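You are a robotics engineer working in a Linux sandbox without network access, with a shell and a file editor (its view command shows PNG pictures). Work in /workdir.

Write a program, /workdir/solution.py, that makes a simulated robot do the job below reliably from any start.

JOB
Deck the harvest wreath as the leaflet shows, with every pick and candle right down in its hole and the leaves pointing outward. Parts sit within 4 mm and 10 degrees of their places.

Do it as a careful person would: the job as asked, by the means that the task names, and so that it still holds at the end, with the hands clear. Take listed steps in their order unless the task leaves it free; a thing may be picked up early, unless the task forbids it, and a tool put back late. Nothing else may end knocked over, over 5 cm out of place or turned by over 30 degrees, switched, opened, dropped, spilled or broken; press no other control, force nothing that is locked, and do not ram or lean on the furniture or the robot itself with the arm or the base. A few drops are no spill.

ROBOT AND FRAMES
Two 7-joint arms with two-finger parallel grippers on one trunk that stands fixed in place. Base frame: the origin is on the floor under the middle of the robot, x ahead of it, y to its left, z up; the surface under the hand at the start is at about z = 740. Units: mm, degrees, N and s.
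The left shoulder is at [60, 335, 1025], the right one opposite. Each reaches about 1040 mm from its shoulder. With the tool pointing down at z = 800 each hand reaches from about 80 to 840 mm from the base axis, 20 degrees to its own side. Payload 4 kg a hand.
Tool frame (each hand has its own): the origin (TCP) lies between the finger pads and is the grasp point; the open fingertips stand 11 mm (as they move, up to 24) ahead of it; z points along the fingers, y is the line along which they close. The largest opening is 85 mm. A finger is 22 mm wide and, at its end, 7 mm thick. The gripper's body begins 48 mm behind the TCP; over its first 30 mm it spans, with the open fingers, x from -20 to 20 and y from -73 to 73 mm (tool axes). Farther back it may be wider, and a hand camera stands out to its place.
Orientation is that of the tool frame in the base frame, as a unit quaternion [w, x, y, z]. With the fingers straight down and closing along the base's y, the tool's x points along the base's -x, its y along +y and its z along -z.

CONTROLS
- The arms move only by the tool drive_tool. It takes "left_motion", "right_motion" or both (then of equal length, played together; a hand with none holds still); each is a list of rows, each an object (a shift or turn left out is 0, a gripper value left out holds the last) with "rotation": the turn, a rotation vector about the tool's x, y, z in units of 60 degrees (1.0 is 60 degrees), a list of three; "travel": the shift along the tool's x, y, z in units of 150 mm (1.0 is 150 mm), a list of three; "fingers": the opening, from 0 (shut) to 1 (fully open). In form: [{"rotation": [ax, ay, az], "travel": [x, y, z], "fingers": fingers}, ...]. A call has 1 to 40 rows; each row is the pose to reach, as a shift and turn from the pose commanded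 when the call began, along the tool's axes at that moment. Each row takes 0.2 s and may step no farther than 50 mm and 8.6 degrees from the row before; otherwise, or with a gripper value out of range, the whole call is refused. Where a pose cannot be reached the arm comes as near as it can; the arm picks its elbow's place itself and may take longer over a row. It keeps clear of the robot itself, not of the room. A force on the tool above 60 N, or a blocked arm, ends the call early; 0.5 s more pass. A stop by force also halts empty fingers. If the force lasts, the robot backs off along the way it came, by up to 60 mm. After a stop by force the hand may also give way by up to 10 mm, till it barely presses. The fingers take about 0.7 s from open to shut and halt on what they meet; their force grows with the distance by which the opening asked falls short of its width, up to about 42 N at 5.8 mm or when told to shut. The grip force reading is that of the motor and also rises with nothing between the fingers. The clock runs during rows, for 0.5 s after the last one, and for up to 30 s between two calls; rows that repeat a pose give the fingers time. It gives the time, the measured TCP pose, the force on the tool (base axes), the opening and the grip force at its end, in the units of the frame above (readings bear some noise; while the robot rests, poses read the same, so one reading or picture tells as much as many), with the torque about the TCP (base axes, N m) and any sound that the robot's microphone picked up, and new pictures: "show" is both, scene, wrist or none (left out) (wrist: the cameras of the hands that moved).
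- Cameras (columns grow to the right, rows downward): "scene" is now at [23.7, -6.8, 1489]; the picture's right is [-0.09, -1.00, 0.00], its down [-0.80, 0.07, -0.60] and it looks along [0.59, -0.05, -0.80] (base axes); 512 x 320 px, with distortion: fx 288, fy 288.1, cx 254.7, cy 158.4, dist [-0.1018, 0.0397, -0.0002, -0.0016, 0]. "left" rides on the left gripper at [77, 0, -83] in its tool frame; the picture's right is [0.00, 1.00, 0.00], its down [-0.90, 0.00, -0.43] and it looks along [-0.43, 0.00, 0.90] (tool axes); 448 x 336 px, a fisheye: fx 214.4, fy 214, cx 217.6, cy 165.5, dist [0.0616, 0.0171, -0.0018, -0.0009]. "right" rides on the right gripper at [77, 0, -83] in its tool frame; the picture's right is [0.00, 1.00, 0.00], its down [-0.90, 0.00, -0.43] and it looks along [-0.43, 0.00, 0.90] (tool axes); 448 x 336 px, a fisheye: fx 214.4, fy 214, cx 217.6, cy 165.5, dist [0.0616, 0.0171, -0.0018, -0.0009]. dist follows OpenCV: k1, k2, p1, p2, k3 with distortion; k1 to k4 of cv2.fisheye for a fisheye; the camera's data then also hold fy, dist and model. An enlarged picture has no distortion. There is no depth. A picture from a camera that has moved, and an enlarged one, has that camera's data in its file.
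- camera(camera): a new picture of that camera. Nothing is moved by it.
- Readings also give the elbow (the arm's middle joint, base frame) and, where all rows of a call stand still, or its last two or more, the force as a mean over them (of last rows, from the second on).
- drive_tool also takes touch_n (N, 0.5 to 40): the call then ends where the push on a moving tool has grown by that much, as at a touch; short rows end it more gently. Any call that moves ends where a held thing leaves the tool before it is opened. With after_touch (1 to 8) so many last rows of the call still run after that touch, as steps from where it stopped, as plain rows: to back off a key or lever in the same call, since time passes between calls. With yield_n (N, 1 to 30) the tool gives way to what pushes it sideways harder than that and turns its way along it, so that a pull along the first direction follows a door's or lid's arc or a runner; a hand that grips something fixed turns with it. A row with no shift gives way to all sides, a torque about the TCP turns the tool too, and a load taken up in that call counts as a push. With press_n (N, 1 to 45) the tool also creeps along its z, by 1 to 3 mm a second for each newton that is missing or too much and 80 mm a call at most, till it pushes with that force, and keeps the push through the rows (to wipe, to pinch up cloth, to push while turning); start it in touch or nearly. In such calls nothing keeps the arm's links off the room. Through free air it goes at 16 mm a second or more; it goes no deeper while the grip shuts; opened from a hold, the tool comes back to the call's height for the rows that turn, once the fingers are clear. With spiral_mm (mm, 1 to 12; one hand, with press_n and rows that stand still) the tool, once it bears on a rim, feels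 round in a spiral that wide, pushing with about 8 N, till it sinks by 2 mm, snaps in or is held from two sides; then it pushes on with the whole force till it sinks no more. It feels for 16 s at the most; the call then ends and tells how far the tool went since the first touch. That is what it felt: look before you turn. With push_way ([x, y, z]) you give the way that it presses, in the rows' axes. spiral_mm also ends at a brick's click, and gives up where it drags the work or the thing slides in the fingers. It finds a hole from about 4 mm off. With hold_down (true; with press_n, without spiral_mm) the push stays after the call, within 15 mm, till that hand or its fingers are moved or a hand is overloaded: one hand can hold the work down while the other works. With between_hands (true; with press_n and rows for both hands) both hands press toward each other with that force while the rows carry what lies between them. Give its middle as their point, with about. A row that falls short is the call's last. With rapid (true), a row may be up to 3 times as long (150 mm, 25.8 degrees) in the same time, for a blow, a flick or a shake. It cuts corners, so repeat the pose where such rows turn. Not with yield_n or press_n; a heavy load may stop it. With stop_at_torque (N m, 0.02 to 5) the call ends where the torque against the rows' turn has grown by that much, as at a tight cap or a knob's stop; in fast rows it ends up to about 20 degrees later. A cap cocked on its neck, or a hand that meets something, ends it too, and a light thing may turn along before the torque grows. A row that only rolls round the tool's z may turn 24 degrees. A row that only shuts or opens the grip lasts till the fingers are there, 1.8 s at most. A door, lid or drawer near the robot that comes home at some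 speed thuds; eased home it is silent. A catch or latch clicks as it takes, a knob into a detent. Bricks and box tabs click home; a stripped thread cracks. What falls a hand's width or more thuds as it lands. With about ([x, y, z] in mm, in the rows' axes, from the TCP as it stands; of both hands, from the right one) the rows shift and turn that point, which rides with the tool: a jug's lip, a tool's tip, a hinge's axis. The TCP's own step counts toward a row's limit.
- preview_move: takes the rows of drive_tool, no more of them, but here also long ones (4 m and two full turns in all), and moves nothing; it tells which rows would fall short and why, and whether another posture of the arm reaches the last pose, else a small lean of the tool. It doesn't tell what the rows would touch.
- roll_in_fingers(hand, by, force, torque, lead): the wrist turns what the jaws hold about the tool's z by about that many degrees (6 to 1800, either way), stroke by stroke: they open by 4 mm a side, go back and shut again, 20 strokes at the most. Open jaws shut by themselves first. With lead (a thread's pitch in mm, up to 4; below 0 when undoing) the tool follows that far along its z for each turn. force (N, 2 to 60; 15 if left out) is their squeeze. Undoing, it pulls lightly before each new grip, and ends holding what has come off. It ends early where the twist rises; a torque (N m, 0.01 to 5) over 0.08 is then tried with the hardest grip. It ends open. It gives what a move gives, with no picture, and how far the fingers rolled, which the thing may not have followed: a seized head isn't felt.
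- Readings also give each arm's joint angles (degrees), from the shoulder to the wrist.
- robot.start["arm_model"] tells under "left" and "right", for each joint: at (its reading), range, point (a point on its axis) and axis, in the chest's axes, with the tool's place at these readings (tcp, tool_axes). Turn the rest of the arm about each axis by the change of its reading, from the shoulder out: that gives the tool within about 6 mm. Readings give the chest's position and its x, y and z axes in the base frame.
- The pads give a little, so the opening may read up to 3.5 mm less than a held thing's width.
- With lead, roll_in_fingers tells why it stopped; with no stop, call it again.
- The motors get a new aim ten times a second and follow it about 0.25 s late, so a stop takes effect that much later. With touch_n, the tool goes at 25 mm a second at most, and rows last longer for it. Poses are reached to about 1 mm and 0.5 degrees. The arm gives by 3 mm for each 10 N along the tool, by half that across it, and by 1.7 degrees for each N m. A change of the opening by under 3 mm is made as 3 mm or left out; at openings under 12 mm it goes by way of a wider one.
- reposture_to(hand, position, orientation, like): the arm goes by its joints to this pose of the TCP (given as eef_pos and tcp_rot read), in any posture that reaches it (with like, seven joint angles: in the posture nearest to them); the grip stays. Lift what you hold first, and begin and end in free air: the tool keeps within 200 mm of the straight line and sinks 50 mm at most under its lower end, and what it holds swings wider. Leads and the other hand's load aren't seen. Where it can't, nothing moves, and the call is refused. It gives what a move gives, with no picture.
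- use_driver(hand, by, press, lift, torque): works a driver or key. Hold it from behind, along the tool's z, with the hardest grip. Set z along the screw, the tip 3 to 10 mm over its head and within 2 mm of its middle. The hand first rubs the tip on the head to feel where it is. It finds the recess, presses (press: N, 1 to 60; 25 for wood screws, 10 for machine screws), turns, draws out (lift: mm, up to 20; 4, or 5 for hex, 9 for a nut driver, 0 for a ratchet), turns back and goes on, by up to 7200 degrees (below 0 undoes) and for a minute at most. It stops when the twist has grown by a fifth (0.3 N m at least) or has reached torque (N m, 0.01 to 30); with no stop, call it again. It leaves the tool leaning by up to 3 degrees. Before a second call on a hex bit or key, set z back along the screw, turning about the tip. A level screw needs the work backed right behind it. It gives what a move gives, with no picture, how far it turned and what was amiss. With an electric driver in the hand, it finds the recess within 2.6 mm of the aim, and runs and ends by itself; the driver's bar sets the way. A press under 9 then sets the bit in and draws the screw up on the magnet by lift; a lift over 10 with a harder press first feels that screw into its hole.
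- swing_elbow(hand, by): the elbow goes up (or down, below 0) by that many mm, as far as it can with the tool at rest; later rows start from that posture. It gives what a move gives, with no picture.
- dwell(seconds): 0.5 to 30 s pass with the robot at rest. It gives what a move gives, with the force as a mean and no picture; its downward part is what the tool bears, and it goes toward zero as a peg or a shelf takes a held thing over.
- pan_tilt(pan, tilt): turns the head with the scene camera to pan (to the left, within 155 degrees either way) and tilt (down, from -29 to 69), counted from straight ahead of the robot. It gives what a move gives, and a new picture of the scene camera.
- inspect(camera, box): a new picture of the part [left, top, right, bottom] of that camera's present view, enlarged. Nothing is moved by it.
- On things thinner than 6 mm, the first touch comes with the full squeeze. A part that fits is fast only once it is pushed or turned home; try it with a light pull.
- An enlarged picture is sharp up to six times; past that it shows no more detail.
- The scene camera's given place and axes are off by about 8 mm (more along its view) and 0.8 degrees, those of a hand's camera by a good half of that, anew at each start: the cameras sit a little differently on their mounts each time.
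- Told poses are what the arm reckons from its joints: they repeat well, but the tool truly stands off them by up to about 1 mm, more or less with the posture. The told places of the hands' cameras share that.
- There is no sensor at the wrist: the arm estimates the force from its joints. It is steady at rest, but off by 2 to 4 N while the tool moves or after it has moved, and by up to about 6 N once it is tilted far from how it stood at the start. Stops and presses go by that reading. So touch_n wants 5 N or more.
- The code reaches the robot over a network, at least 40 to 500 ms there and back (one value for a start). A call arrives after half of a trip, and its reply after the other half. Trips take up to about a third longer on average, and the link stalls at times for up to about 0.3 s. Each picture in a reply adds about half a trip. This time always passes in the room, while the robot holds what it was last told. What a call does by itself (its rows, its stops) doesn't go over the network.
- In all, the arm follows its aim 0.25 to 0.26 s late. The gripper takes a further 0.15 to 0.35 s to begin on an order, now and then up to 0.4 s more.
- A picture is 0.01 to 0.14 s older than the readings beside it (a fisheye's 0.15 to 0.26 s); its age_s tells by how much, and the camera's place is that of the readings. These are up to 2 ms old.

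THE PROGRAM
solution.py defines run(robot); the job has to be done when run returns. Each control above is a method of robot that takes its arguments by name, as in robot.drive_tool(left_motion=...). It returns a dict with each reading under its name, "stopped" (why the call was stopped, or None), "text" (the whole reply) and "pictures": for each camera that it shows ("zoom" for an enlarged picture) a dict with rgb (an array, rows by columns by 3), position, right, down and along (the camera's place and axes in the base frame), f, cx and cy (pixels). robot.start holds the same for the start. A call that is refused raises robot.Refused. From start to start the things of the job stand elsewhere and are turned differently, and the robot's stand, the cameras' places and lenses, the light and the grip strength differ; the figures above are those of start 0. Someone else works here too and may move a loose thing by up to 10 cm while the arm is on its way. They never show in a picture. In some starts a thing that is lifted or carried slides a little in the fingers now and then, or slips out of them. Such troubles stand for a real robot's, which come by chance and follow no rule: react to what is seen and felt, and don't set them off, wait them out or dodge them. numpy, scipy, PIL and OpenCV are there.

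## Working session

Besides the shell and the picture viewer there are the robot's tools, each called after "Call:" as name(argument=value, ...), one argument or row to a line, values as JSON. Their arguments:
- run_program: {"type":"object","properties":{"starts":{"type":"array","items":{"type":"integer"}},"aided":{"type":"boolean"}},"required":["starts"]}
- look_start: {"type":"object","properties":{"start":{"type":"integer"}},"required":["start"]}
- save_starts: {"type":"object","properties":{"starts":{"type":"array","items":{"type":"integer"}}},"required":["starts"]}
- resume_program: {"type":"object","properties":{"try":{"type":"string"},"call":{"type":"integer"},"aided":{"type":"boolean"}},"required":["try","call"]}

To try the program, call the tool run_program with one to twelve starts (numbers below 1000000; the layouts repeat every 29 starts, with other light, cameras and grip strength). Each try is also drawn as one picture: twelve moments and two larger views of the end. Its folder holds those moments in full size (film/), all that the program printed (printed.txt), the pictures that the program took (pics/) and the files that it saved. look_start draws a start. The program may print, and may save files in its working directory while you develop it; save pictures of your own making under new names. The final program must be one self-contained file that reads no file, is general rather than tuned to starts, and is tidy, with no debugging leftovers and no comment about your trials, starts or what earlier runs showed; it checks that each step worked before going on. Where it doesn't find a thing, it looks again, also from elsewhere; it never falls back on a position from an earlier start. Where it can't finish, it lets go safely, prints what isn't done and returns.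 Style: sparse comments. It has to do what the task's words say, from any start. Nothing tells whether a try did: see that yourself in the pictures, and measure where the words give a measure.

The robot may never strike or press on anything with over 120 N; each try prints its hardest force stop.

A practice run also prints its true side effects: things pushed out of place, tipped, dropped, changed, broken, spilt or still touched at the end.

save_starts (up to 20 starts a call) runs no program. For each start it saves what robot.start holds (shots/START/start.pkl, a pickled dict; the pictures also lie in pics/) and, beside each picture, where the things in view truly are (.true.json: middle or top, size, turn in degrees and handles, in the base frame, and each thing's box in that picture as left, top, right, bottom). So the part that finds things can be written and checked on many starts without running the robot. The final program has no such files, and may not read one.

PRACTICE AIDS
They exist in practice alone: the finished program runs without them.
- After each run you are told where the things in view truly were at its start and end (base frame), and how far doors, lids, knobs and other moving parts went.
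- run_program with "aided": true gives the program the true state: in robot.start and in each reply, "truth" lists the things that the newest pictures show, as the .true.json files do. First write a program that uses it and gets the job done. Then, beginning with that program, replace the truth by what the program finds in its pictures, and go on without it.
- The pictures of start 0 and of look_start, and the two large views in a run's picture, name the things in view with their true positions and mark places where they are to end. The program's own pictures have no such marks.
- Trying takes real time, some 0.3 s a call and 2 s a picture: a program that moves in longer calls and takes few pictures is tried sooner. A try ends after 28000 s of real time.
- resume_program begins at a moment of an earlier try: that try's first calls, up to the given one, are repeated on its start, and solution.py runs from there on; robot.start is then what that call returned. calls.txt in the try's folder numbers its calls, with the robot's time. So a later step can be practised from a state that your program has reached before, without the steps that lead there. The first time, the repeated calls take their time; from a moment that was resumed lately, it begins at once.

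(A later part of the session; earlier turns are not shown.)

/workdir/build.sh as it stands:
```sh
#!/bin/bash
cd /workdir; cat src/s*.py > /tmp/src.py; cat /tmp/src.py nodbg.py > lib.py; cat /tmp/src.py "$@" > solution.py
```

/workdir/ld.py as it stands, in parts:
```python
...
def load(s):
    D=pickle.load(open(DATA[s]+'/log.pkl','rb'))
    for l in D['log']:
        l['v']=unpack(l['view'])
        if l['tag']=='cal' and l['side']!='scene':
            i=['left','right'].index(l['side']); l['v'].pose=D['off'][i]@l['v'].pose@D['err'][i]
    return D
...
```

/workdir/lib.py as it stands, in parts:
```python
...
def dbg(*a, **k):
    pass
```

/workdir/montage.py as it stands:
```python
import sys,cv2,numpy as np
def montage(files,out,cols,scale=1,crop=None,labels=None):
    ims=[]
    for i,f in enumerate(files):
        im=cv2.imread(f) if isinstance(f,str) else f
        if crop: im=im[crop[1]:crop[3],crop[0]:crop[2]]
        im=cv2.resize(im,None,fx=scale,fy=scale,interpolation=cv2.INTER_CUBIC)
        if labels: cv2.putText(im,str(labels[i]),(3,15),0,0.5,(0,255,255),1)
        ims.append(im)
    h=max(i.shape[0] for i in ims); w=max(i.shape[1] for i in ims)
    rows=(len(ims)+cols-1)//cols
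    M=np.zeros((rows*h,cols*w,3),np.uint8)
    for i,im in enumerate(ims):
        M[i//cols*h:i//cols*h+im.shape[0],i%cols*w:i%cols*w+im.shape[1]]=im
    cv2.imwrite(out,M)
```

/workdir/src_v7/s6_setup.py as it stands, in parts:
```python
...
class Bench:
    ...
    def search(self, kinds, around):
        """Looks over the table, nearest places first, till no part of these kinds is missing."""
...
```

```bash
cd /workdir && cat dev.py; cat src/s5_plan.py
```

```text
# ---- dev only
import pickle, time, traceback
np.set_printoptions(precision=2,suppress=True,linewidth=220)
LOG=[]; FITS=[]; OUT=open('dbg.txt','w'); STATE={}
def pack(v):
    return dict(jpg=cv2.imencode('.jpg',np.clip(v.rgb,0,255).astype(np.uint8),[1,97,cv2.IMWRITE_JPEG_SAMPLING_FACTOR,cv2.IMWRITE_JPEG_SAMPLING_FACTOR_444])[1],f=v.f,centre=v.centre,pose=v.pose.copy(),open=cv2.imencode('.png',v.open)[1])
HELD=[]
def dbg(*a,view=None,quiet=False,held=None):
    t=STATE['d'].arms[0].readings['t']
    if t>STATE.get('tmax',3000): STATE['tmax']=1e9; raise SystemError('dev time limit')
    if held is not None: HELD.append(dict(tag=a[0],t=t,kind=held[0].held.kind,side=held[0].side,tool=held[0].tool,prior=held[1].copy(),pose=held[2].copy(),truth=STATE.get('truth'),f=len(FITS)))
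    if view is not None:
        s,pose,sunk=view; kind=[k for k in SHAPES if SHAPES[k] is s.shape][0]
        FITS.append(dict(view=pack(s.view),pose=pose,sunk=sunk,kind=kind,t=t,tag=a[0] if a else 'measure',slack=s.slack,grain=s.grain))
    if a:
        f=lambda x: ('%.2f'%x if isinstance(x,(float,np.floating)) else str(np.array(x)) if isinstance(x,list) else str(x))
        OUT.write(('#' if quiet else '')+'%5.0f c%3.0f v%d f%d '%(t,time.process_time(),len(LOG),len(FITS))+' '.join(map(f,a))+'\n'); OUT.flush()
_shoot=Arm.shoot
def shoot(self,target,radius):
    v=_shoot(self,target,radius)
    import sys
    tag=[f.name for f in traceback.extract_stack() if f.name not in('shoot','looks')][-1]
    LOG.append(dict(view=pack(v),side=self.side,target=np.array(target),radius=radius,t=self.readings['t'],tool=self.tool,other=self.other.tool,opening=self.opening,oopening=self.other.opening,tag=tag,error=self.error.copy(),q=self.joints))
    return v
Arm.shoot=shoot
_init=Bench.__init__
def init(self,robot):
    STATE['d']=self; _init(self,robot)
    class R:
        def __getattr__(s,n): return getattr(robot,n)
        def inspect(s,**k):
            r=robot.inspect(**k); STATE['truth']=r.get('truth'); return r
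    for a in self.arms: a.robot=R()
    self.robot=R()
Bench.__init__=init
_tinit=Trouble.__init__
def tinit(self,*a): _tinit(self,*a); dbg('TROUBLE',*a)
Trouble.__init__=tinit
_call=Arm.call
def call(self,control,**k):
    def c(**k):
        r=control(**k)
        if r['stopped'] or 'reach' in r['text']: dbg('  stop',self.side,(r['stopped'] or '')[:90],'REACH' if 'reach' in r['text'] else '',self.tool[:3,3],quiet='touch_n' in k)
        return r
    return _call(self,c,**k)
Arm.call=call
_add=Bench.add
def add(self,p):
    r=_add(self,p)
    if p is not None and (not r or self.arms[0].readings['t']>STATE.get('surveyed',1e9)): dbg('add',r,p.kind,p.middle,p.tilt,p.quality,p.evidence)
    return r
Bench.add=add
_su=Bench.set_up
def set_up(self):
    _su(self); STATE['surveyed']=self.arms[0].readings['t']; w=self.world
    dbg('set up',w.ring[:3,3],heading(w.ring),len(w.parts),*[a.bias[:3,3] for a in self.arms])
    STATE['w0']=dict(ring=w.ring,board=w.board,leaflet=w.leaflet,parts=[(p.kind,p.pose) for p in w.parts])
Bench.set_up=set_up
_run=run
def run(robot):
    try:
        try: _run(robot)
        except SystemError as e: print(e); return
        d=STATE['d']
        if 1:
            v=d.overview(carry(d.world.leaflet@spin(1,30.),np.array([0,0,150.])),260); cv2.imwrite('leaflet.jpg',np.clip(v.rgb,0,255).astype(np.uint8)[...,::-1])
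            STATE['final']=[]
            for off,r in (((0,0,0),500),((0,-110,0),90),((0,110,0),90),((100,0,0),90),((-100,0,0),90)):
                d.overview(d.world.ring[:3,3]+off,r); STATE['final'].append(STATE.get('truth'))
            v=d.overview(d.world.ring[:3,3],230); cv2.imwrite('end.jpg',np.clip(v.rgb,0,255).astype(np.uint8)[...,::-1])
    finally:
        w=STATE['d'].world; dbg('END')
        pickle.dump(dict(log=LOG,fits=FITS,held=HELD,final=STATE.get('final'),w0=STATE.get('w0'),ring=w.ring,parts=[(p.kind,p.pose,p.hole) for p in w.parts]),open('log.pkl','wb'))
# ---------------------------------------------------------------- planning

TIGHTEST, APPROACH = -3.5, 70.0


@lru_cache(maxsize=None)
def grasps(kind):
    """Tool poses in the part's frame, and what each costs for a poor hold."""
    shape = SHAPES[kind]
    (lo, hi), reach = shape.span, tip_reach(shape.width)
    heights = np.linspace(lo, hi, 7)[1::2] if hi - lo > 20 else [(lo + hi) / 2]
    if shape.round:
        twists, asides, depths, flips = [0], (-4, 0, 4), (6, 10, 14), [0]
    else:
        twists = (-90, -70, -52, -38, -24, -12, 0, 12, 24, 38, 52, 70)
        asides, depths, flips = (-8, -7, -5.5, -3, 0, 3, 5.5, 7, 8), (1, 3, 5, 7), (0, 180)
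    choices = lattice(twists, heights, range(0, 360, 10), asides, depths, flips)
    twist, height, lean, aside, depth, flip = choices.reshape(-1, 6).T
    G = spin(2, twist) @ shift(np.outer(height, UP)) @ spin(1, lean)
    G = G @ shift(np.c_[aside, 0 * aside, depth - reach]) @ spin(2, flip)
    x, _, z = np.moveaxis(carry(inv(G), np.outer(np.arange(lo, hi + 1), UP)), -1, 0)
    within = np.minimum(11 - np.abs(x), np.minimum(reach - z, z - reach + 30))
    hold = np.minimum(np.clip(within / 10, 0, 1).sum(1) / min(hi - lo + 1, 20), 1)
    G, twist, hold = (column[hold > 0.12] for column in (G, twist, hold))
    axis = np.outer(np.linspace(0, shape.surface[:, 2].max(), 12), UP)
    room = hand_distance(carry(inv(G), axis), shape.width, shape.width).min(1) - shape.width / 2 + 3
    if not shape.round:
        blade = carry(inv(G), shape.pieces[0].surface)
        room = np.minimum(room, hand_distance(blade, shape.width, shape.width + 14).min(1))
    cost = 3 * np.log(hold.max() / hold) + np.maximum(1.5 - room, 0) ** 2 + (twist / 50) ** 2
    return G[room > -0.5], cost[room > -0.5]


def spins(shape, step=15.0):
    return spin(2, np.arange(0, 360, step) if shape.round else [0.0])


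def room_at(world, tools, part, play):
    """The hand's room around this part. Fixed things may come nearer than other parts, but must not be touched."""
    points, radii = hand_points(round(part.shape.width), round(part.shape.width + 2 * play))
    X = carry(tools.astype(np.float32), points)
    fixed, loose = ((d.reshape(X.shape[:-1]) - radii).min(-1)
                    for d in (world.fixed_distance(X.reshape(-1, 3)), world.parts_distance(X.reshape(-1, 3), part)))
    return np.minimum(2 * fixed - 1.5, loose + 1)


def clearance_at(world, tools, part):
    """The room with open fingers at these poses, and with shut ones on the way up from there."""
    room = room_at(world, tools, part, 2)
    for height in (9, 20):
        free = room > TIGHTEST
        if free.any():
            room[free] = np.minimum(room[free], room_at(world, shift(height * UP) @ tools[free], part, 0))
    return room


def opening_at(world, tool, part):
    """The opening that leaves the most room on both faces of the fingers."""
    plays = np.array([7, 5.5, 4, 3, 2])
    rooms = np.array([room_at(world, tool, part, play) for play in plays])
    return part.shape.width + 2 * plays[np.argmax(np.minimum(plays, rooms) + 0.05 * plays)]


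class Options:
    """The cost of each grasp at each pose of the part, worked out only as far as needed."""

    def __init__(self, arm, part, grasps, poses, cost=0.0):
        self.arm, self.part, self.grasps, self.poses = arm, part, grasps, poses
        direction, position = np.moveaxis(poses[:, :3] @ grasps[:, None, :, 2:], -1, 0)
        tilt, stretch = angle(direction, -UP), arm.chain.stretch(position, direction)
        across = np.maximum(-arm.sign * position[..., 1], 0)
        cost = cost + (tilt / 32) ** 2 + (np.maximum(stretch - 0.93, 0) / 0.04) ** 2 + across / 150
        self.cost = np.where((tilt < 72) & (stretch < 0.99), cost, np.inf)
        rows, columns = np.nonzero(np.isfinite(self.cost))
        corners = carry((poses[columns] @ grasps[rows]).astype(np.float32), hand_corners(part.shape.width))
        blocked = arm.world.fixed_distance(corners.reshape(-1, 3)).reshape(corners.shape[:2]).min(1, initial=0) < -1
        self.cost[rows[blocked], columns[blocked]] = np.inf
        self.known = np.isinf(self.cost)

    @property
    def sure(self):
        return np.where(self.known, self.cost, np.inf)

    def work_out(self, rows, count=4):
        pending = np.where(self.cost[rows] < self.sure[rows].min(1, keepdims=True), self.cost[rows], np.inf)
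        columns = np.argsort(pending, 1)[:, :count]
        wanted = np.isfinite(np.take_along_axis(pending, columns, 1))
        rows, columns = np.broadcast_to(rows[:, None], columns.shape)[wanted], columns[wanted]
        if not len(rows):
            return
        tools, world, chain = self.poses[columns] @ self.grasps[rows], self.arm.world, self.arm.chain
        Q, slack = chain.solve(np.r_[tools, tools @ shift(-APPROACH * UP), shift(40 * UP) @ tools])
        slack = slack.reshape(3, -1).min(0)
        room = np.where(slack > 2, world.distance(chain.balls(Q[:len(tools)])).min(1) - 68, -9)
        if (room > 0).any():
            room[room > 0] = np.minimum(room[room > 0], clearance_at(world, tools[room > 0], self.part))
        extra = (np.maximum(6 - room, 0) / 2.6) ** 2 + 2 * np.maximum(-room, 0) + (np.maximum(15 - slack, 0) / 8) ** 2
        extra += 0.3 * (Q[:len(tools), 6] / 120) ** 2 + (np.maximum(np.abs(Q[:len(tools), 4]) - 95, 0) / 25) ** 2
        for pose, reach in self.arm.dead_ends:
            extra += 6 * ((norm(tools[:, :3, 3] - pose[:3, 3], axis=1) < reach) & (rotation_between(tools, pose) < 30))
        self.cost[rows, columns] += np.where(room > TIGHTEST, extra, np.inf)
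        self.known[rows, columns] = True


def cheapest(base, tables, limit):
    """The grasp that is cheapest over all tables together: its cost, itself and the part's pose in each table."""
    for i in range(70):
        bound = base + sum(table.cost.min(1) for table in tables)
        sure = base + sum(table.sure.min(1) for table in tables)
        if bound.min() >= min(sure.min() - 0.12 * i, limit):
            break
        rows = np.argsort(bound)[:10 + i // 2]
        for table in tables:
            table.work_out(rows[bound[rows] < limit])
    best = sure.argmin()
    return sure[best], tables[0].grasps[best], [table.poses[table.sure[best].argmin()] for table in tables]


def seats(world, part):
    """The poses at which the part may end in the ring."""
    loose = [other for other in world.loose() if other is not part]
    poses = [world.seat(hole) for hole in world.empty_holes([part.kind])]
    poses = [shift(UP) @ pose @ spins(part.shape) for pose in poses if all(
        other.shape.distance(carry(inv(other.pose) @ pose, part.shape.surface)).min() > -2 for other in loose)]
    return np.concatenate(poses + [np.zeros((0, 4, 4))]), 0.0


def free_spot(world, part):
    """A place on the table, in front of the board, that is clear of other things."""
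    spots = carry(world.board, lattice([-BOARD_SIZE[0] - 75], np.arange(-180, 181, 30), [-BOARD_THICK]).reshape(-1, 3))
    free = np.minimum(world.parts_distance(spots + 15 * UP, part), world.fixed_distance(spots + 45 * UP) * 2)
    return spots[np.argmax(np.minimum(free, 85) - 0.03 * np.abs(spots[:, 1] - world.ring[1, 3]))]


def rests(world, part):
    """Poses at which the part may be laid down so that it is easy to take again, and their costs."""
    shape, spot = part.shape, free_spot(world, part)
    yaw, tilt = lattice(range(0, 360, 30), shape.rests).reshape(-1, 2).T
    poses = spin(2, yaw) @ spin(1, tilt) @ shift(-np.mean(shape.span) * UP)
    poses = shift(spot + np.outer(1.5 - carry(poses, shape.surface)[..., 2].min(1), UP)) @ poses
    turns = spins(shape, 30.0)
    return (poses[:, None] @ turns).reshape(-1, 4, 4), np.repeat((tilt - shape.rests[0]) / 20, len(turns))


def plan_pick(arms, part, targets, limit):
    """The arm and the grasp that take the part so that it can reach one of the targets, if any are given; or None."""
    G, base = grasps(part.kind)
    best = None
    if targets and not len(targets[0]):
        return None
    for arm in sorted(arms, key=lambda arm: -arm.sign * part.middle[1]):
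        poses = part.pose @ spins(part.shape)
        usable = np.isfinite(Options(arm, part, G, poses).cost).any(1)
        if usable.any():
            tables = [Options(arm, part, G[usable], *stage) for stage in ((poses,), targets) if stage]
            cost, grasp, (pose, *_) = cheapest(base[usable], tables, limit)
            if cost < limit:
                best, limit = (arm, inv(part.pose) @ pose @ grasp), cost - 1.5
    return best


def plan_place(arm, targets, limit):
    """The best of the targets for what the arm holds, or None."""
    if not len(targets[0]):
        return None
    cost, _, (pose,) = cheapest(np.zeros(1), [Options(arm, arm.held, inv(arm.held.pose)[None], *targets)], limit)
    return pose if cost < limit else None


def way_out(arms, part):
    """The direction in which the shortest free shift brings the part to where it can be taken, or None."""
    world, pose = arms[0].world, part.pose
    X, shifts = carry(pose, part.shape.surface), np.arange(7, 141, 7)[:, None, None] * circle(24)
    paths = X[::2] + shifts[:, :, None]
    free = np.minimum.accumulate(world.distance(paths, part).min(-1)) > min(world.distance(X, part).min(), 0) - 1.5
    room = free * np.minimum(world.distance(paths + 10 * UP, part), 20).mean(-1)
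    for move in [shifts[i, k] for i in (1, 3, 7, 12, 19) for k in np.argsort(-room[i])[:5] if free[i, k]]:
        part.pose = shift(move) @ pose
        plan = plan_pick(arms, part, None, 40)
        part.pose = pose
        if plan:
            return unit(move)
    return None


def best_stroke(arms, part, tips, merit):
    """The arm and tool poses for the best of these fingertip paths that keeps clear of other things, or None."""
    world, strokes = arms[0].world, tips @ shift(-tip_reach(0) * UP)
    room = world.hand_clearance(strokes[:, ::4], 0, 0, part).min(1)
    for arm in sorted(arms, key=lambda arm: -arm.sign * part.middle[1]):
        tools = np.concatenate([strokes[:, ::2], shift(APPROACH * UP) @ strokes[:, :1]], 1)
        slack = arm.chain.solve(tools.reshape(-1, 4, 4))[1].reshape(len(tools), -1).min(1)
        worth = np.where((slack > 4) & (room > -3), np.minimum(room, 4) + merit, -np.inf)
        if np.isfinite(worth.max()):
            return arm, strokes[worth.argmax()]
    return None


def plan_drag(arms, part):
    """A stroke that rolls a lying part out of a corner, from behind or by its top; or None."""
    way = way_out(arms, part)
    if way is None:
        return None
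    top = np.r_[part.middle[:2], carry(part.pose, part.shape.surface)[:, 2].max()]
    behind, tilt, yaw, roll = lattice((0, 5, 17, 24), (0, 20, 40), range(0, 360, 30), (0, 90)).reshape(-1, 4).T
    places = top - np.outer(behind, way) - np.outer(np.maximum(behind - 9, 3) * 0.7 - tilt / 10, UP)
    tips = shift(places) @ spin(2, yaw) @ spin(1, 180 - tilt) @ spin(2, roll)
    return best_stroke(arms, part, shift(np.outer(np.linspace(0, 28, 9), way)) @ tips[:, None], behind / 5 - tilt / 8)


def plan_turn(arms, part):
    """A stroke that pushes a leaf's tip round in its hole, toward the outside; or None."""
    seat = arms[0].world.seat(part.hole)
    astray = heading(inv(seat) @ part.pose)
    radius, tilt, yaw, flip = lattice((46, 50), (0, 20, 35), range(0, 360, 45), (0, 180)).reshape(-1, 4).T
    tips = shift(np.outer(radius, (1, 0, 0)) + 44 * UP) @ spin(2, yaw) @ spin(1, tilt)
    tips = tips @ spin(2, flip - yaw) @ spin(1, 180.0)
    circling = seat @ spin(2, astray + np.sign(astray) * np.arange(60.0)) @ tips[:, None] @ shift(-tip_reach(0) * UP)
    gaps = hand_distance(carry(inv(circling) @ part.pose, part.shape.pieces[0].vertices), 0, 0).min(-1)
    touch, clear = np.argmax(gaps > 0, 1), np.argmax(gaps > 3.5, 1)
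    arcs = astray + np.sign(astray) * np.linspace(clear, touch - min(abs(astray) + 2, 60), 13).T
    merit = np.where((touch > 4) & (clear > 0), -tilt / 8, -np.inf)
    return best_stroke(arms, part, seat @ spin(2, arcs) @ tips[:, None], merit)
```

```bash
cd /workdir && cat src/s6_setup.py
```

```text
# ---------------------------------------------------------------- finding things

class Bench:
    """Finds the ring, the board and the parts, and keeps the world up to date."""

    def __init__(self, robot):
        self.robot = robot
        readings = dict(robot.start)
        self.arms = left, right = [Arm(robot, readings, side) for side in ('left', 'right')]
        left.other, right.other = right, left
        self.head, self.vain_searches = robot.start['pictures']['scene'], 0
        self.use(World(level(620, 0, RING_TOP, 0)))

    def use(self, world):
        self.world = world
        for arm in self.arms:
            arm.world = world

    def eye_for(self, point):
        """The arm that is to look at this place."""
        return max(self.arms, key=lambda arm: (arm.sees, arm.sign * point[1]))

    def missing(self, kinds=SHAPES):
        known = [part.kind for part in self.world.parts]
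        return [kind for kind in kinds if known.count(kind) < PATTERN.count(kind)]

    def overview(self, target, radius):
        """An enlarged picture from the head."""
        head = self.head
        x = carry(inv(camera_pose(head)), target)
        size = np.array(head['rgb'].shape[1::-1])
        middle = np.clip(x[:2] / x[2] * head['f'] + (head['cx'], head['cy']), 30, size - 30)
        half = head['f'] * radius / x[2] * np.array([1, 0.625])
        box = np.r_[np.maximum(middle - half, 0), np.minimum(middle + half, size)]
        picture = self.robot.inspect(camera='scene', box=np.round(box).astype(int).tolist())['pictures']['zoom']
        return View.of(picture, camera_pose(picture), colour_gain(picture['rgb']))

    def first_look(self):
        ahead = self.world.ring[:3, 3]
        for pan in (None, 0, 25, -25):
            if pan is not None:
                for arm in self.arms:
                    arm.travel(arm.home)
                self.head = self.robot.pan_tilt(pan=pan, tilt=50)['pictures']['scene']
            middle = spot_ring(self.overview(ahead, 600), ahead, 350)
            if middle is not None:
                return self.use(World(shift(middle)))
        raise Trouble('the ring was not found')

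    def sight_ring(self, arm, wanted):
        """The ring's holes as this hand's camera shows them in so many postures, or None if they are unclear."""
        arm.gain, sightings, failures = None, [], 0
        for view in arm.looks(self.world.ring[:3, 3], 145, 300, 16, twist=0.3):
            holes, centres = find_ring(view, self.world.ring, range(16), 110)
            dbg('sighting', arm.side, len(holes), quiet=True)
            if len(holes) < 11:
                failures += 1
                if failures + wanted > 11:
                    break
                continue
            self.world.ring = adjust_ring(self.world.ring, holes, centres)
            sightings = sightings[1 - wanted:] + [(arm.joints, view, holes, view.project(centres))]
            if len(sightings) == wanted and calibrate({arm: sightings}, self.world.ring)[2] < 2:
                return sightings
        return None

    def set_up(self):
        for arm in self.arms:
            arm.fingers(85)
        # At a second try one hand's camera will do, and at a third fewer views.
        for cameras, views in ((2, 8), (1, 8), (1, 4)):
            self.first_look()
            sightings = {arm: seen for arm in self.arms if (seen := self.sight_ring(arm, views))}
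            if len(sightings) >= cameras:
                ring, errors, miss = calibrate(sightings, self.world.ring)
                dbg('calibrated', miss, *[x for error, skew in errors.values() for x in (error[:3, 3], skew)])
                if miss < 2.5:
                    break
        else:
            raise Trouble("the ring's holes were not found")
        self.use(World(ring))
        for arm in self.arms:
            arm.sees = arm in errors
            arm.error, arm.skew = errors.get(arm, (arm.error, arm.skew))
            arm.find_bias()
        self.survey()

    def survey(self):
        world, views = self.world, []
        for distance in (310, 400):
            for side, (x, y, radius) in itertools.product((-1, 1), ((-125, 255, 150), (75, 225, 125))):
                middle = carry(world.board, (x, y * side, 10))
                views += self.eye_for(middle).looks(middle, radius * distance / 310, distance, 3)
            board = find_board(views, world.board)
            if board is not None:
                world.board, world.leaflet = board, board @ inv(world.board) @ world.leaflet
                leaflet = find_leaflet(views, world.leaflet)
                if leaflet is not None:
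                    world.leaflet, world.leaflet_width = leaflet, LEAFLET_SIZE[0] + 5
                    break
        if board is None:
            raise Trouble('the board was not found')
        self.take_in(views, self.missing())
        self.search(SHAPES, carry(world.board, (-BOARD_SIZE[0] - 60, 0, 0)))

    def add(self, part):
        """Takes a part into the world if the pictures bear it out and its place is not another's."""
        if part is None or part.quality < 0.55 or part.evidence < 600 - 120 * min(self.vain_searches, 2):
            return False
        if any(norm(other.middle - part.middle) < 14 for other in self.world.parts):
            return False
        upright = swung(part.pose, part.middle, UP)
        stands_free = self.world.fixed_distance(carry(upright, part.shape.pieces[0].surface)).min() > 2.5
        if part.shape.round and part.tilt < 11 and (stands_free or self.world.sunk(upright)):
            part.pose = upright
        self.world.parts.append(part)
        self.world.note_seats()
        return True

    def take_in(self, views, kinds):
        doubtful = []
        for kind, spots in spot_parts(views, kinds, self.world) if kinds else ():
            for spot in spots[:12]:
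                if self.missing([kind]) and self.world.parts_distance(spot[None])[0] > 3:
                    part = fit_part(views, kind, spot, self.world)
                    if part and not self.add(part) and part.quality > 0.3 and part.evidence > 300:
                        doubtful.append(part)
        for part in sorted(doubtful, key=lambda part: -part.evidence)[:4]:
            if self.missing([part.kind]) and self.world.parts_distance(part.middle[None])[0] > 3:
                self.add(self.examine(part))

    def examine(self, part):
        """The part as it shows in new close views of its place, or None."""
        views = list(self.eye_for(part.middle).looks(part.middle, part.shape.radius + 45, 220, 3))
        return fit_part(views, part.kind, part.middle, self.world, [part.pose])

    def search(self, kinds, around):
        """Looks over the table, nearest places first, till no part of these kinds is missing."""
        around = np.r_[around[:2], self.world.table + 20]
        tiles = carry(self.world.board, lattice((-320, -120, 80), np.arange(-440, 441, 220), [10]).reshape(-1, 3))
        for middle in [around, *tiles[np.argsort(norm(tiles - around, axis=1))]]:
            if self.missing(kinds):
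                self.take_in(list(self.eye_for(middle).looks(middle, 160, 320, 3)), self.missing(kinds))
        self.vain_searches += bool(self.missing(kinds))

    def review(self, part):
        """Finds the part anew, at its place or elsewhere; near the ring, the ring's place is checked first."""
        world, arm = self.world, self.eye_for(part.middle)
        if len(world.empty_holes()) > 1 and norm(part.middle - world.ring[:3, 3]) < 165:
            if not any(self.follow_ring(view) for view in arm.looks(world.ring[:3, 3], 165, 310, 2)):
                self.find_ring_again(arm)
        found = self.examine(part)
        world.parts.remove(part)
        if not self.add(found):
            self.search([part.kind], part.middle)

    def in_plain_sight(self, view, points):
        rays = np.linspace(points + 2 * UP, view.eye, 60).reshape(-1, 3)
        held = [arm.held.shape.distance(carry(inv(arm.tool @ arm.held.pose), rays)).min()
                for arm in self.arms if arm.held]
        return view.shows(points).all() and min(held + [self.world.parts_distance(rays).min()]) > 0

    def follow_ring(self, view):
        """Corrects the ring's pose by the empty holes in the view. False if they are not where they were."""
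        world = self.world
        shown = [hole for hole in world.empty_holes()
                 if self.in_plain_sight(view, world.mouths()[hole] + RIMS[hole] * circle(8))]
        holes, centres = find_rims(view, world.ring, world.empty_holes(), 5)
        if len(holes) < max(len(shown) / 2, 1):
            dbg('  rims', shown, holes)
            return False
        dbg('  rims', shown, holes, norm(adjust_ring(world.ring, holes, centres)[:3, 3] - world.ring[:3, 3]), quiet=norm(adjust_ring(world.ring, holes, centres)[:3, 3] - world.ring[:3, 3]) < 1.5)
        ring = adjust_ring(world.ring, holes, centres)
        # A slanting view is too coarse for a small correction.
        if angle(centres.mean(0) - view.eye, -UP) < 40 or norm(ring[:3, 3] - world.ring[:3, 3]) > 4.5:
            world.move_ring(ring)
        return True

    def find_ring_again(self, arm):
        world = self.world
        dbg('ring lost')
        for view in arm.looks(world.ring[:3, 3], 230, 340, 4):
            holes, centres = find_ring(view, world.ring, world.empty_holes(), 130)
            if len(holes) >= max(len(world.empty_holes()) / 2, 1):
                middle = spot_ring(view, world.ring[:3, 3], 130)
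                dbg('ring at', middle, holes)
                yaw = heading(inv(HOLES[holes[0]])) + np.degrees(np.arctan2(*(centres[0] - middle)[1::-1]))
                world.move_ring(adjust_ring(level(*middle, yaw), holes, centres))
                return
        raise Trouble('the ring was not found again')
```

```bash
cd /workdir && ./build.sh dev.py && cat sm.py | head -70
```

```text
# compact summary of runs: sm.py 014 [-v]
import sys,glob,pickle,re,numpy as np
PAT=['orange','red','beeswax','pine','white','yellow','beeswax','pine']*2
Z=dict(orange=783,white=783,red=785,yellow=785,pine=789,beeswax=797)
def judge(things):
    seen={}
    for t in things: seen[(t['name'],tuple(np.round(np.array(t['centre'])/3)))]=t
    T=list(seen.values()); r=[t for t in T if 'ring' in t['name']][0]
    yaw=(r['yaw']+45)%90-45; bad=[]; yaws=[]; worst=0; skipped=0
    for h,k in enumerate(PAT):
        a=yaw-22.5*h; leaf=k in('red','yellow'); rad=120.5 if leaf else 102
        p=np.array(r['centre'][:2])+rad*np.array([np.cos(np.radians(a)),np.sin(np.radians(a))])
        c=[t for t in T if t['name'].startswith(k)]
        t=min(c,key=lambda t:np.linalg.norm(t['centre'][:2]-p)); e=np.linalg.norm(t['centre'][:2]-p); dz=t['centre'][2]-Z[k]
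        ye=(t['yaw']+90-a+180)%360-180 if leaf else 0
        if leaf: yaws.append('%d/%d'%(round(ye),t['tilt']))
        worst=max(worst,abs(dz))
        if k=='pine' and e>60 and len(c)==3 and not skipped: skipped=1; continue
        if e>4 or abs(dz)>2.5 or np.hypot(ye,t['tilt'])>9.5: bad.append(f'{k}{h}:e{e:.0f} dz{dz:.0f} yaw{ye:.0f} t{t["tilt"]}')
    return ('OK ' if not bad else 'BAD '+';'.join(bad))+' leaves '+' '.join(yaws)+' dz %d ring %s'%(worst,r['centre'][:2])
for d in sorted(glob.glob(f'runs/{sys.argv[1]}*'),key=lambda d:int(d.split('start')[1])):
    try: L=open(d+'/dbg.txt').read().splitlines()
    except: print(d,'no dbg'); continue
    n=lambda s:sum(s in l for l in L); s=int(d.split('start')[1])
    try: fin=pickle.load(open(d+'/log.pkl','rb'))['final']; j=judge([t for f in fin for t in f])
    except Exception as e: j='?'
    print(f'{s}(L{s%29}) t{L[-1].split()[0]} pick{n("PICK")} rest{n("lay down")} meas{n(" measure")} miss{sum(" insert" in l and l[0]!="#" for l in L)} reseat{n("RESEAT")} trouble{n("TROUBLE")} lost{n("ring lost")} |',j,'|',open(d+'/printed.txt').read().strip().splitlines()[-1][:60])
    if '-v' in sys.argv:
        for l in L:
            if l[0]!='#' and re.search(r'TROUBLE|RESEAT| insert|  stop|ring at|rims|reposture| own| seat',l): print('    ',re.sub(r' +',' ',re.sub(r' c *\d+ ',' ',l))[:130])
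```

Call:
run_program(
  starts=[1066,1046],
  aided=true,
)

```text
start 1066: the program ran to its end; ended at 1086 s after 606 calls; force stops 0; side effects: none; picture: runs/044_start1066/film.png
truly, at the start (base frame, mm): vine wreath ring middle [605.0, -115.0, 762.0], turned -90.0 degrees; beeswax candle middle [645.0, 160.0, 792.0], turned -90.0 degrees; red leaf pick middle [457.0, 169.0, 749.0], turned -29.0 degrees; orange pumpkin pick middle [467.0, 59.0, 765.0], turned 167.0 degrees; pine cone pick middle [640.0, 75.0, 783.0], turned -90.0 degrees; beeswax candle middle [710.0, 160.0, 792.0], turned -90.0 degrees; yellow leaf pick middle [560.0, 144.0, 763.0], turned 73.0 degrees; white pumpkin pick middle [570.0, 75.0, 777.0], turned -90.0 degrees; pine cone pick middle [710.0, 75.0, 783.0], turned -90.0 degrees; beeswax candle middle [645.0, -390.0, 792.0], turned -90.0 degrees; red leaf pick middle [441.0, -422.0, 755.0], turned -144.0 degrees; orange pumpkin pick middle [416.0, -230.0, 766.0], turned -72.0 degrees; pine cone pick middle [640.0, -305.0, 783.0], turned -90.0 degrees; beeswax candle middle [710.0, -390.0, 792.0], turned -90.0 degrees; yellow leaf pick middle [552.0, -443.0, 750.0], turned -167.0 degrees; white pumpkin pick middle [570.0, -305.0, 777.0], turned -90.0 degrees
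truly, at the end (base frame, mm): vine wreath ring middle [605.0, -115.0, 762.0], turned -90.0 degrees; beeswax candle middle [534.0, -42.0, 797.0], turned -18.0 degrees; red leaf pick middle [494.0, -68.0, 785.0], turned 66.0 degrees; orange pumpkin pick middle [503.0, -115.0, 783.0], turned 98.0 degrees; pine cone pick middle [699.0, -76.0, 789.0], turned -111.0 degrees; beeswax candle middle [678.0, -42.0, 797.0], turned -138.0 degrees; yellow leaf pick middle [651.0, -3.0, 784.0], turned -23.0 degrees; white pumpkin pick middle [605.0, -13.0, 783.0], turned 29.0 degrees; pine cone pick middle [511.0, -154.0, 789.0], turned -117.0 degrees; beeswax candle middle [678.0, -187.0, 797.0], turned -71.0 degrees; red leaf pick middle [716.0, -160.0, 785.0], turned -113.0 degrees; orange pumpkin pick middle [707.0, -114.0, 783.0], turned -67.0 degrees; pine cone pick middle [645.0, -209.0, 789.0], turned -112.0 degrees; beeswax candle middle [533.0, -187.0, 797.0], turned -147.0 degrees; yellow leaf pick middle [559.0, -225.0, 785.0], turned 156.0 degrees; white pumpkin pick middle [606.0, -217.0, 783.0], turned -77.0 degrees
The wreath is decked.

start 1046: the program ran to its end; ended at 1690 s after 714 calls; force stops 0; side effects: none; picture: runs/044_start1046/film.png
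truly, at the start (base frame, mm): vine wreath ring middle [605.0, -15.0, 762.0], turned -90.0 degrees; beeswax candle middle [645.0, 260.0, 792.0], turned -90.0 degrees; red leaf pick middle [444.0, 243.0, 749.0], turned -131.0 degrees; orange pumpkin pick middle [439.0, 135.0, 766.0], turned -156.0 degrees; pine cone pick middle [640.0, 175.0, 783.0], turned -90.0 degrees; beeswax candle middle [710.0, 260.0, 792.0], turned -90.0 degrees; yellow leaf pick middle [561.0, 262.0, 772.0], turned 173.0 degrees; white pumpkin pick middle [549.0, 195.0, 776.0], turned -30.0 degrees; pine cone pick middle [710.0, 175.0, 783.0], turned -90.0 degrees; beeswax candle middle [645.0, -290.0, 792.0], turned -90.0 degrees; red leaf pick middle [430.0, -351.0, 745.0], turned -107.0 degrees; orange pumpkin pick middle [458.0, -243.0, 766.0], turned -126.0 degrees; pine cone pick middle [640.0, -205.0, 783.0], turned -90.0 degrees; beeswax candle middle [710.0, -290.0, 792.0], turned -90.0 degrees; yellow leaf pick middle [570.0, -308.0, 779.0], turned -180.0 degrees; white pumpkin pick middle [585.0, -186.0, 777.0], turned -115.0 degrees
truly, at the end (base frame, mm): vine wreath ring middle [605.0, -15.0, 762.0], turned -90.0 degrees; beeswax candle middle [677.0, 57.0, 797.0], turned -30.0 degrees; red leaf pick middle [494.0, 32.0, 784.0], turned 67.0 degrees; orange pumpkin pick middle [503.0, -15.0, 783.0], turned -70.0 degrees; pine cone pick middle [566.0, 79.0, 789.0], turned 34.0 degrees; beeswax candle middle [533.0, 57.0, 797.0], turned -73.0 degrees; yellow leaf pick middle [559.0, -127.0, 784.0], turned 159.0 degrees; white pumpkin pick middle [604.0, 87.0, 783.0], turned 69.0 degrees; pine cone pick middle [699.0, 24.0, 789.0], turned -153.0 degrees; beeswax candle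 middle [533.0, -87.0, 797.0], turned 180.0 degrees; red leaf pick middle [717.0, -60.0, 785.0], turned -111.0 degrees; orange pumpkin pick middle [707.0, -14.0, 783.0], turned -66.0 degrees; pine cone pick middle [511.0, -54.0, 789.0], turned -39.0 degrees; beeswax candle middle [677.0, -86.0, 797.0], turned -106.0 degrees; yellow leaf pick middle [652.0, 97.0, 784.0], turned -24.0 degrees; white pumpkin pick middle [606.0, -117.0, 783.0], turned -163.0 degrees
The wreath is decked.
```

```bash
cd /workdir && cp final_v7.py solution.py && diff -r src src_v7 && echo "src = v7"; python sm.py 044 -v; echo; grep -v '^#' runs/044_start1046/dbg.txt | sed 's/  */ /g' | cut -c1-150 | head -90
```

```text
src = v7
1046(L2) t1687 pick18 rest2 meas12 miss0 reseat0 trouble0 lost0 | OK  leaves 2/3 2/5 0/5 -2/5 dz 1 ring [605.0, -15.0] | The wreath is decked.
      1314 v93 f36 seat red 9 [ 2.22 -2.55 8.92] 0.81
1066(L22) t1084 pick19 rest3 meas4 miss1 reseat0 trouble0 lost0 | OK  leaves 0/2 -2/2 -2/4 0/5 dz 1 ring [605.0, -115.0] | The wreath is decked.
      723 v90 f40 insert 5 15.97 [-0.18 -0.56] [-1.9 -1. -0.7]

 203 c 10 v24 f0 calibrated 0.54 [-6.63 2.96 -0.7 ] [-0. 0.05 0.09 -0.01 -0.11 0.07 -0.01]
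 271 c 17 v36 f0 set up [604.8 -15.43 775.67] 0.08 16 [0.42 0.1 0.4 ] [-0.05 -1.04 0.35]
 271 c 17 v36 f0 PICK orange [438.66 134.48 772.3 ] 0.00 left 0.00 [23.01] direct
 313 c 18 v38 f0 measure [0.94 1. ] [-0.58 1.21 0.59] 0.43
 333 c 18 v38 f2 PICK white [549.06 195.23 783.22] 3.51 left 3.51 [6.13] direct
 358 c 19 v40 f2 measure [1. 0.92] [2.93 1.77 1.38] 6.47
 373 c 20 v40 f4 PICK orange [ 458.35 -243.59 772.54] 0.00 right 10.00 [11.95] direct
 395 c 20 v42 f5 measure [1.] [-0.07 -1.23 2.71] 3.21
 424 c 21 v45 f8 PICK white [ 585.21 -185.99 783.4 ] 2.67 right 2.67 [8.27] direct
 439 c 21 v47 f9 measure [0.97] [-0.04 0.36 0.41] 0.25
 476 c 23 v53 f12 PICK cone [ 709.93 -205.62 789.69] 0.00 right 0.00 [14.69] direct
 512 c 23 v57 f15 PICK cone [ 640.2 -205.86 790.75] 0.00 right 0.00 [14.98] direct
 543 c 24 v61 f18 PICK cone [639.26 174.54 789.89] 0.00 left 0.00 [14.27] direct
 627 c 25 v63 f18 measure [0.61 0.85] [-1.13 -0.17 -1.56] 3.13
 649 c 25 v63 f20 PICK cone [709.39 174.55 789.5 ] 0.00 left 10.00 [11.78] direct
 711 c 26 v65 f20 measure [0.56 0.8 ] [ 1.54 -0.39 -2.15] 1.28
 755 c 30 v68 f22 PICK yellow [560.02 256.03 782.16] 15.48 left 5.89 [2.8] direct
 833 c 31 v70 f22 measure [0.87 0.93] [-10.27 1.46 -0.33] 20.72
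 833 c 31 v70 f24 lay down
 888 c 32 v73 f24 add True yellow [372.13 -30.04 749.19] 56.53 0.91 1409.61
 888 c 35 v73 f24 PICK red [450.78 234.84 754.13] 45.32 left 36.49 [13.32] direct
 972 c 37 v75 f24 measure [0.61 1. ] [-2.11 -0.11 -2.52] 4.76
 972 c 37 v75 f26 lay down
 1009 c 38 v78 f26 add True red [395.1 124.48 748.87] 57.18 0.95 1360.20
 1009 c 39 v78 f26 PICK red [395.1 124.48 748.87] 57.18 left 47.20 [17.81] direct
 1056 c 40 v80 f26 measure [0.94 0.62] [ 0.89 -0.03 -1.08] 5.14
 1084 c 41 v80 f28 PICK yellow [ 569.65 -311.5 791.03] 2.66 right 8.10 [4.31] direct
 1141 c 42 v84 f31 PICK red [ 441.04 -354.1 749.21] 56.37 right 46.44 [18.23] direct
 1182 c 44 v88 f34 PICK yellow [372.13 -30.04 749.19] 56.53 left 46.56 [19.73] direct
 1262 c 45 v90 f34 measure [0.76 0.86] [-0.22 0.16 0.99] 4.75
 1285 c 46 v90 f36 firm 5 14.09
 1314 c 47 v93 f36 seat red 9 [ 2.22 -2.55 8.92] 0.81
 1331 c 48 v97 f36 add True red [488.28 28.4 795.52] 6.25 0.91 1373.18
 1331 c 49 v97 f36 STROKE red [488.28 28.4 795.52] left 0.00 [-10.73 35. 0. ]
 1348 c 49 v97 f36 touch [-0.4 0.88 0.27] [ 0.6 -2.6 0.5]
 1352 c 49 v97 f36 stroked [ 0.32 -0.21 -0.23] [-0.1 -2.4 0.3]
 1380 c 50 v101 f36 add True red [490.14 32.74 795.44] 4.13 0.89 1393.05
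 1395 c 51 v104 f36 PICK candle [709.81 259.82 790.41] 0.00 left 0.00 [16.01] direct
 1482 c 53 v106 f36 measure [0.9 1. ] [-0.89 0.04 -1.45] 0.59
 1492 c 53 v106 f38 firm 10 17.45
 1500 c 53 v106 f38 PICK candle [644.84 259.67 790.28] 0.00 left 0.00 [37.12] direct
 1564 c 54 v108 f38 measure [1. 0.86] [-1.27 0.66 -1.17] 0.52
 1580 c 55 v108 f40 PICK candle [ 710.48 -290.1 789.94] 0.00 right 0.00 [16.05] direct
 1629 c 56 v112 f43 PICK candle [ 645.42 -290.33 789.82] 0.00 right 10.00 [39.] direct
 1687 c 58 v119 f46 END
```

```bash
cd /workdir && cat > callpics.py <<'E'
import glob,cv2,json,sys,numpy as np
from montage import montage
run,a,b=sys.argv[1],int(sys.argv[2]),int(sys.argv[3])
z=sorted(glob.glob(f'runs/{run}/pics/*_zoom.png'),key=lambda f:int(f.split('/')[-1].split('_')[0]))
ts=[l.split() for l in open(f'runs/{run}/calls.txt') if 'inspect' in l]
fs=[];ls=[]
for f,t in zip(z,ts):
    if a<=int(t[0])<=b:
        d=json.load(open(f[:-4]+'.json')); P,A=np.array(d['position']),np.array(d['along'])
        hit=P+A*(750-P[2])/A[2]
        fs.append(cv2.resize(cv2.imread(f),(320,320),interpolation=cv2.INTER_AREA)); ls.append('%s %ss (%d,%d)'%(t[0],t[1],hit[0],hit[1]))
montage(fs,'v/r.png',5,labels=ls)
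print(len(fs))
E
python callpics.py 043_start1066 414 486
```

```text
14
```

View /workdir/v/r.png

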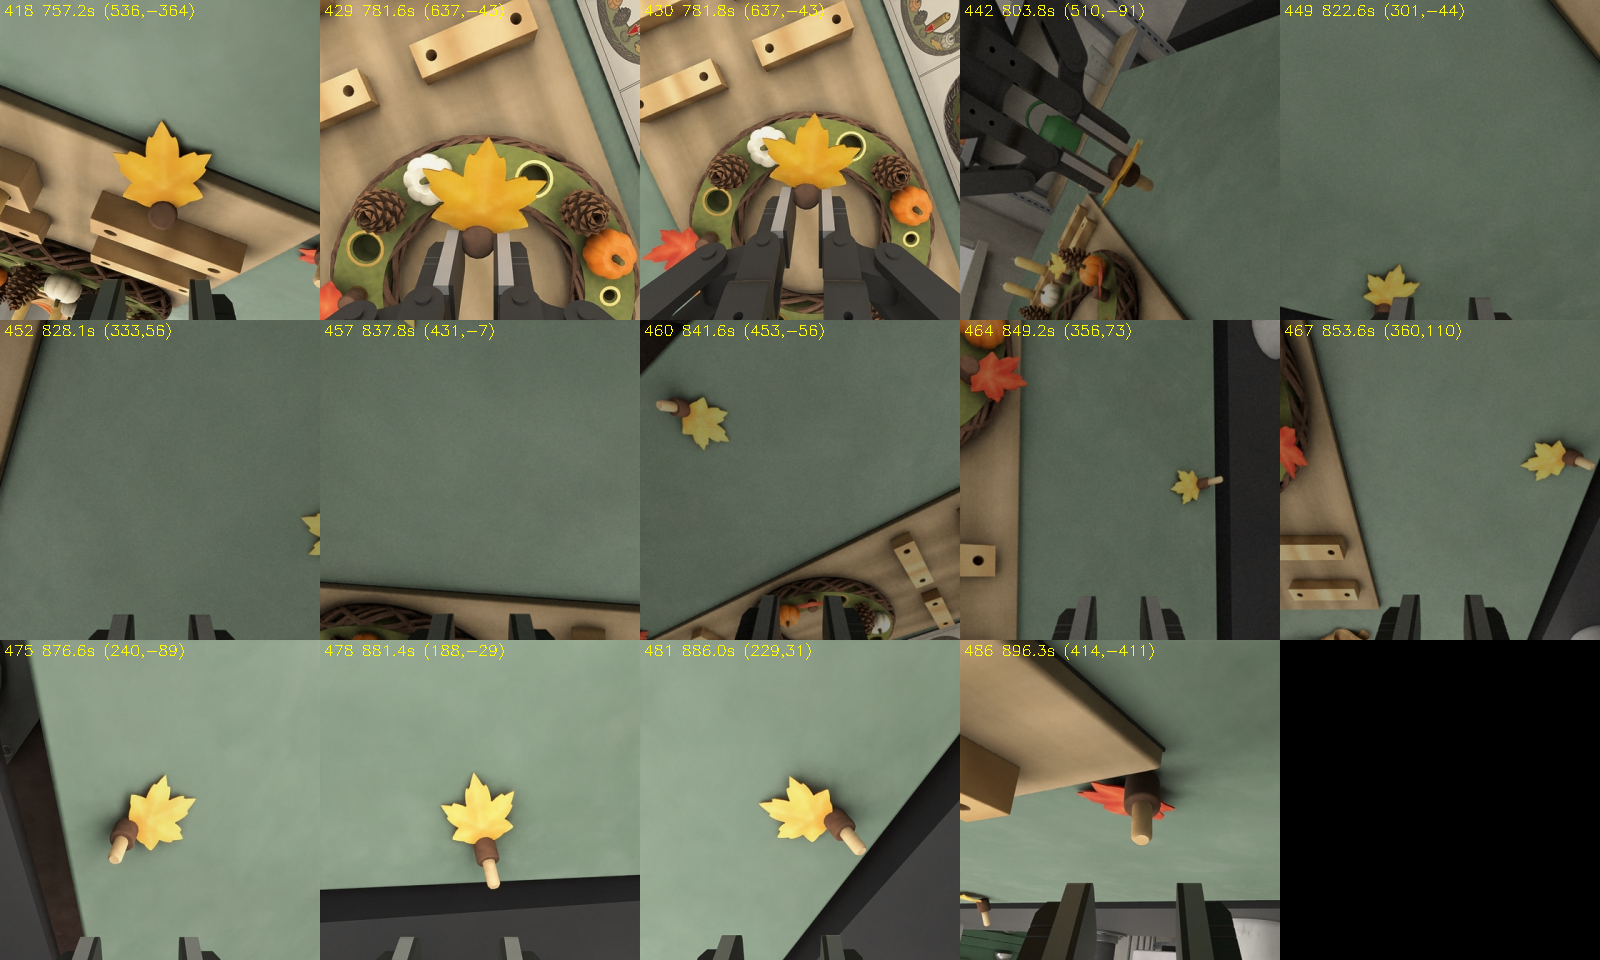

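```bash
cd /workdir && cat > drops.py <<'E'
import glob,re,sys,numpy as np
n=0
for d in sorted(glob.glob('runs/0*')):
    run=int(d[5:8])
    if run<int(sys.argv[1]): continue
    try: L=open(d+'/dbg.txt').read().splitlines()
    except: continue
    n+=1
    L=[re.sub(r' +',' ',l) for l in L]
    su=[l for l in L if 'set up' in l]
    if not su: continue
    ring=np.array(re.search(r'\[(.*?)\]',su[0]).group(1).split(),float)
    for i,l in enumerate(L):
        if 'TROUBLE' in l and 'slipped' in l:
            j=max(k for k in range(i) if 'PICK' in L[k] or 'RESEAT' in L[k] or k==0)
            T=lambda l:float(l.lstrip('# ').split()[0])
            tags=[re.sub(r'^#? ?\d+ c ?\d+ v\d+ f\d+ +','',x).split()[0] for x in L[j+1:i]]
            g=[x for x in L[j:i] if ' grip ' in x]
            adds=[x for x in L[i:i+40] if 'add True' in x]
            p=re.search(r'\[(.*?)\]',adds[0]).group(1) if adds else None
            pk=re.search(r'(PICK|RESEAT) (\w+) \[?(.*?)\]',L[j])
            print(d[5:].replace('start',''),pk.group(2) if pk else '?','dt%3d'%(T(l)-T(g[0]) if g else -1),'from',np.array(pk.group(3).split(),float)[:2].round() if pk and pk.group(1)=='PICK' else '','ringx %d'%ring[0],'->',np.array(p.split(),float).round() if p else None,','.join(t for t in tags if t not in('confirm','grip'))[:50])
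print(n,'runs')
E
python drops.py 26 | cut -c1-150; grep -n "BOARD_SIZE" src/s1*.py src/s2*.py src/s3*.py | head -3
```

```text
028_140 orange dt  6 from [ 411. -189.] ringx 609 -> [435. -40. 756.] stop
028_140 orange dt  9 from [ 411. -189.] ringx 609 -> [435. -40. 756.] stop,TROUBLE
028_194 orange dt 10 from [ 541. -276.] ringx 702 -> [ 550. -182.  759.] stop
028_194 red dt  6 from [ 595. -358.] ringx 702 -> [ 814. -194.  764.] stop
028_194 red dt  4 from [498.  -6.] ringx 702 -> [487.  -5. 749.] stop
028_209 orange dt 25 from [ 434. -134.] ringx 605 -> [ 379. -123.  758.] reposture,reposture,stop
028_209 orange dt 29 from [ 434. -134.] ringx 605 -> [ 379. -123.  758.] reposture,reposture,stop,TROUBLE
029_88 orange dt 35 from [603.  37.] ringx 602 -> [242. -45. 758.] reposture,reposture,measure,stop
029_88 orange dt 58 from [603.  37.] ringx 602 -> [242. -45. 758.] reposture,reposture,measure,stop,TROUBLE,reposture
034_1004 orange dt  3 from [446.  74.] ringx 662 -> [424.  41. 758.] stop
034_1006 white dt  7 from [ 677. -189.] ringx 702 -> [543. -54. 759.] stop
034_1006 white dt  9 from [ 677. -189.] ringx 702 -> [543. -54. 759.] stop,TROUBLE
034_1006 white dt  8 from [492. -30.] ringx 702 -> [501. -66. 758.] lay,stop
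034_1009 orange dt 13 from [ 521. -228.] ringx 672 -> [346.   1. 758.] stop
034_1009 orange dt 17 from [ 521. -228.] ringx 672 -> [346.   1. 758.] stop,TROUBLE
036_1010 orange dt  3 from [413. 120.] ringx 609 -> [410.  -2. 758.] stop
037_1028 yellow dt 53 from [ 424. -162.] ringx 617 -> [ 413. -119.  748.] elbow,rims,own,stop,insert,measure,lay,stop
039_1033 cone dt  2 from [771. 257.] ringx 663 -> [496.  61. 756.] 
039_1035 orange dt  4 from [ 542. -277.] ringx 702 -> [525. 168. 757.] stop
039_1035 orange dt  8 from [ 542. -277.] ringx 702 -> [525. 168. 757.] stop,TROUBLE
039_1037 yellow dt 32 from [404. -96.] ringx 605 -> [387.   5. 749.] rims,own,reposture,stop
040_136 red dt  3 from [566. 222.] ringx 702 -> [570. 204. 758.] lay,stop
040_187 orange dt 20 from [456.  38.] ringx 616 -> [356.  73. 758.] stop
040_187 orange dt 28 from [356.  73.] ringx 616 -> [ 391. -116.  758.] reposture,stop
040_187 orange dt 52 from [356.  73.] ringx 616 -> [ 391. -116.  758.] reposture,stop,TROUBLE,reposture
65 runs
src/s1_geom.py:248:BOARD_SIZE, BOARD_THICK, RACK_HEIGHT = np.array([140.0, 340.0]), 9.0, 20.0
src/s1_geom.py:393:                              box_distance(B, (*-BOARD_SIZE, -99), (*BOARD_SIZE, 0)))
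src/s2_ring.py:232:    (a, b), t = BOARD_SIZE, np.linspace(-0.95, 0.95, 40)[:, None]
```

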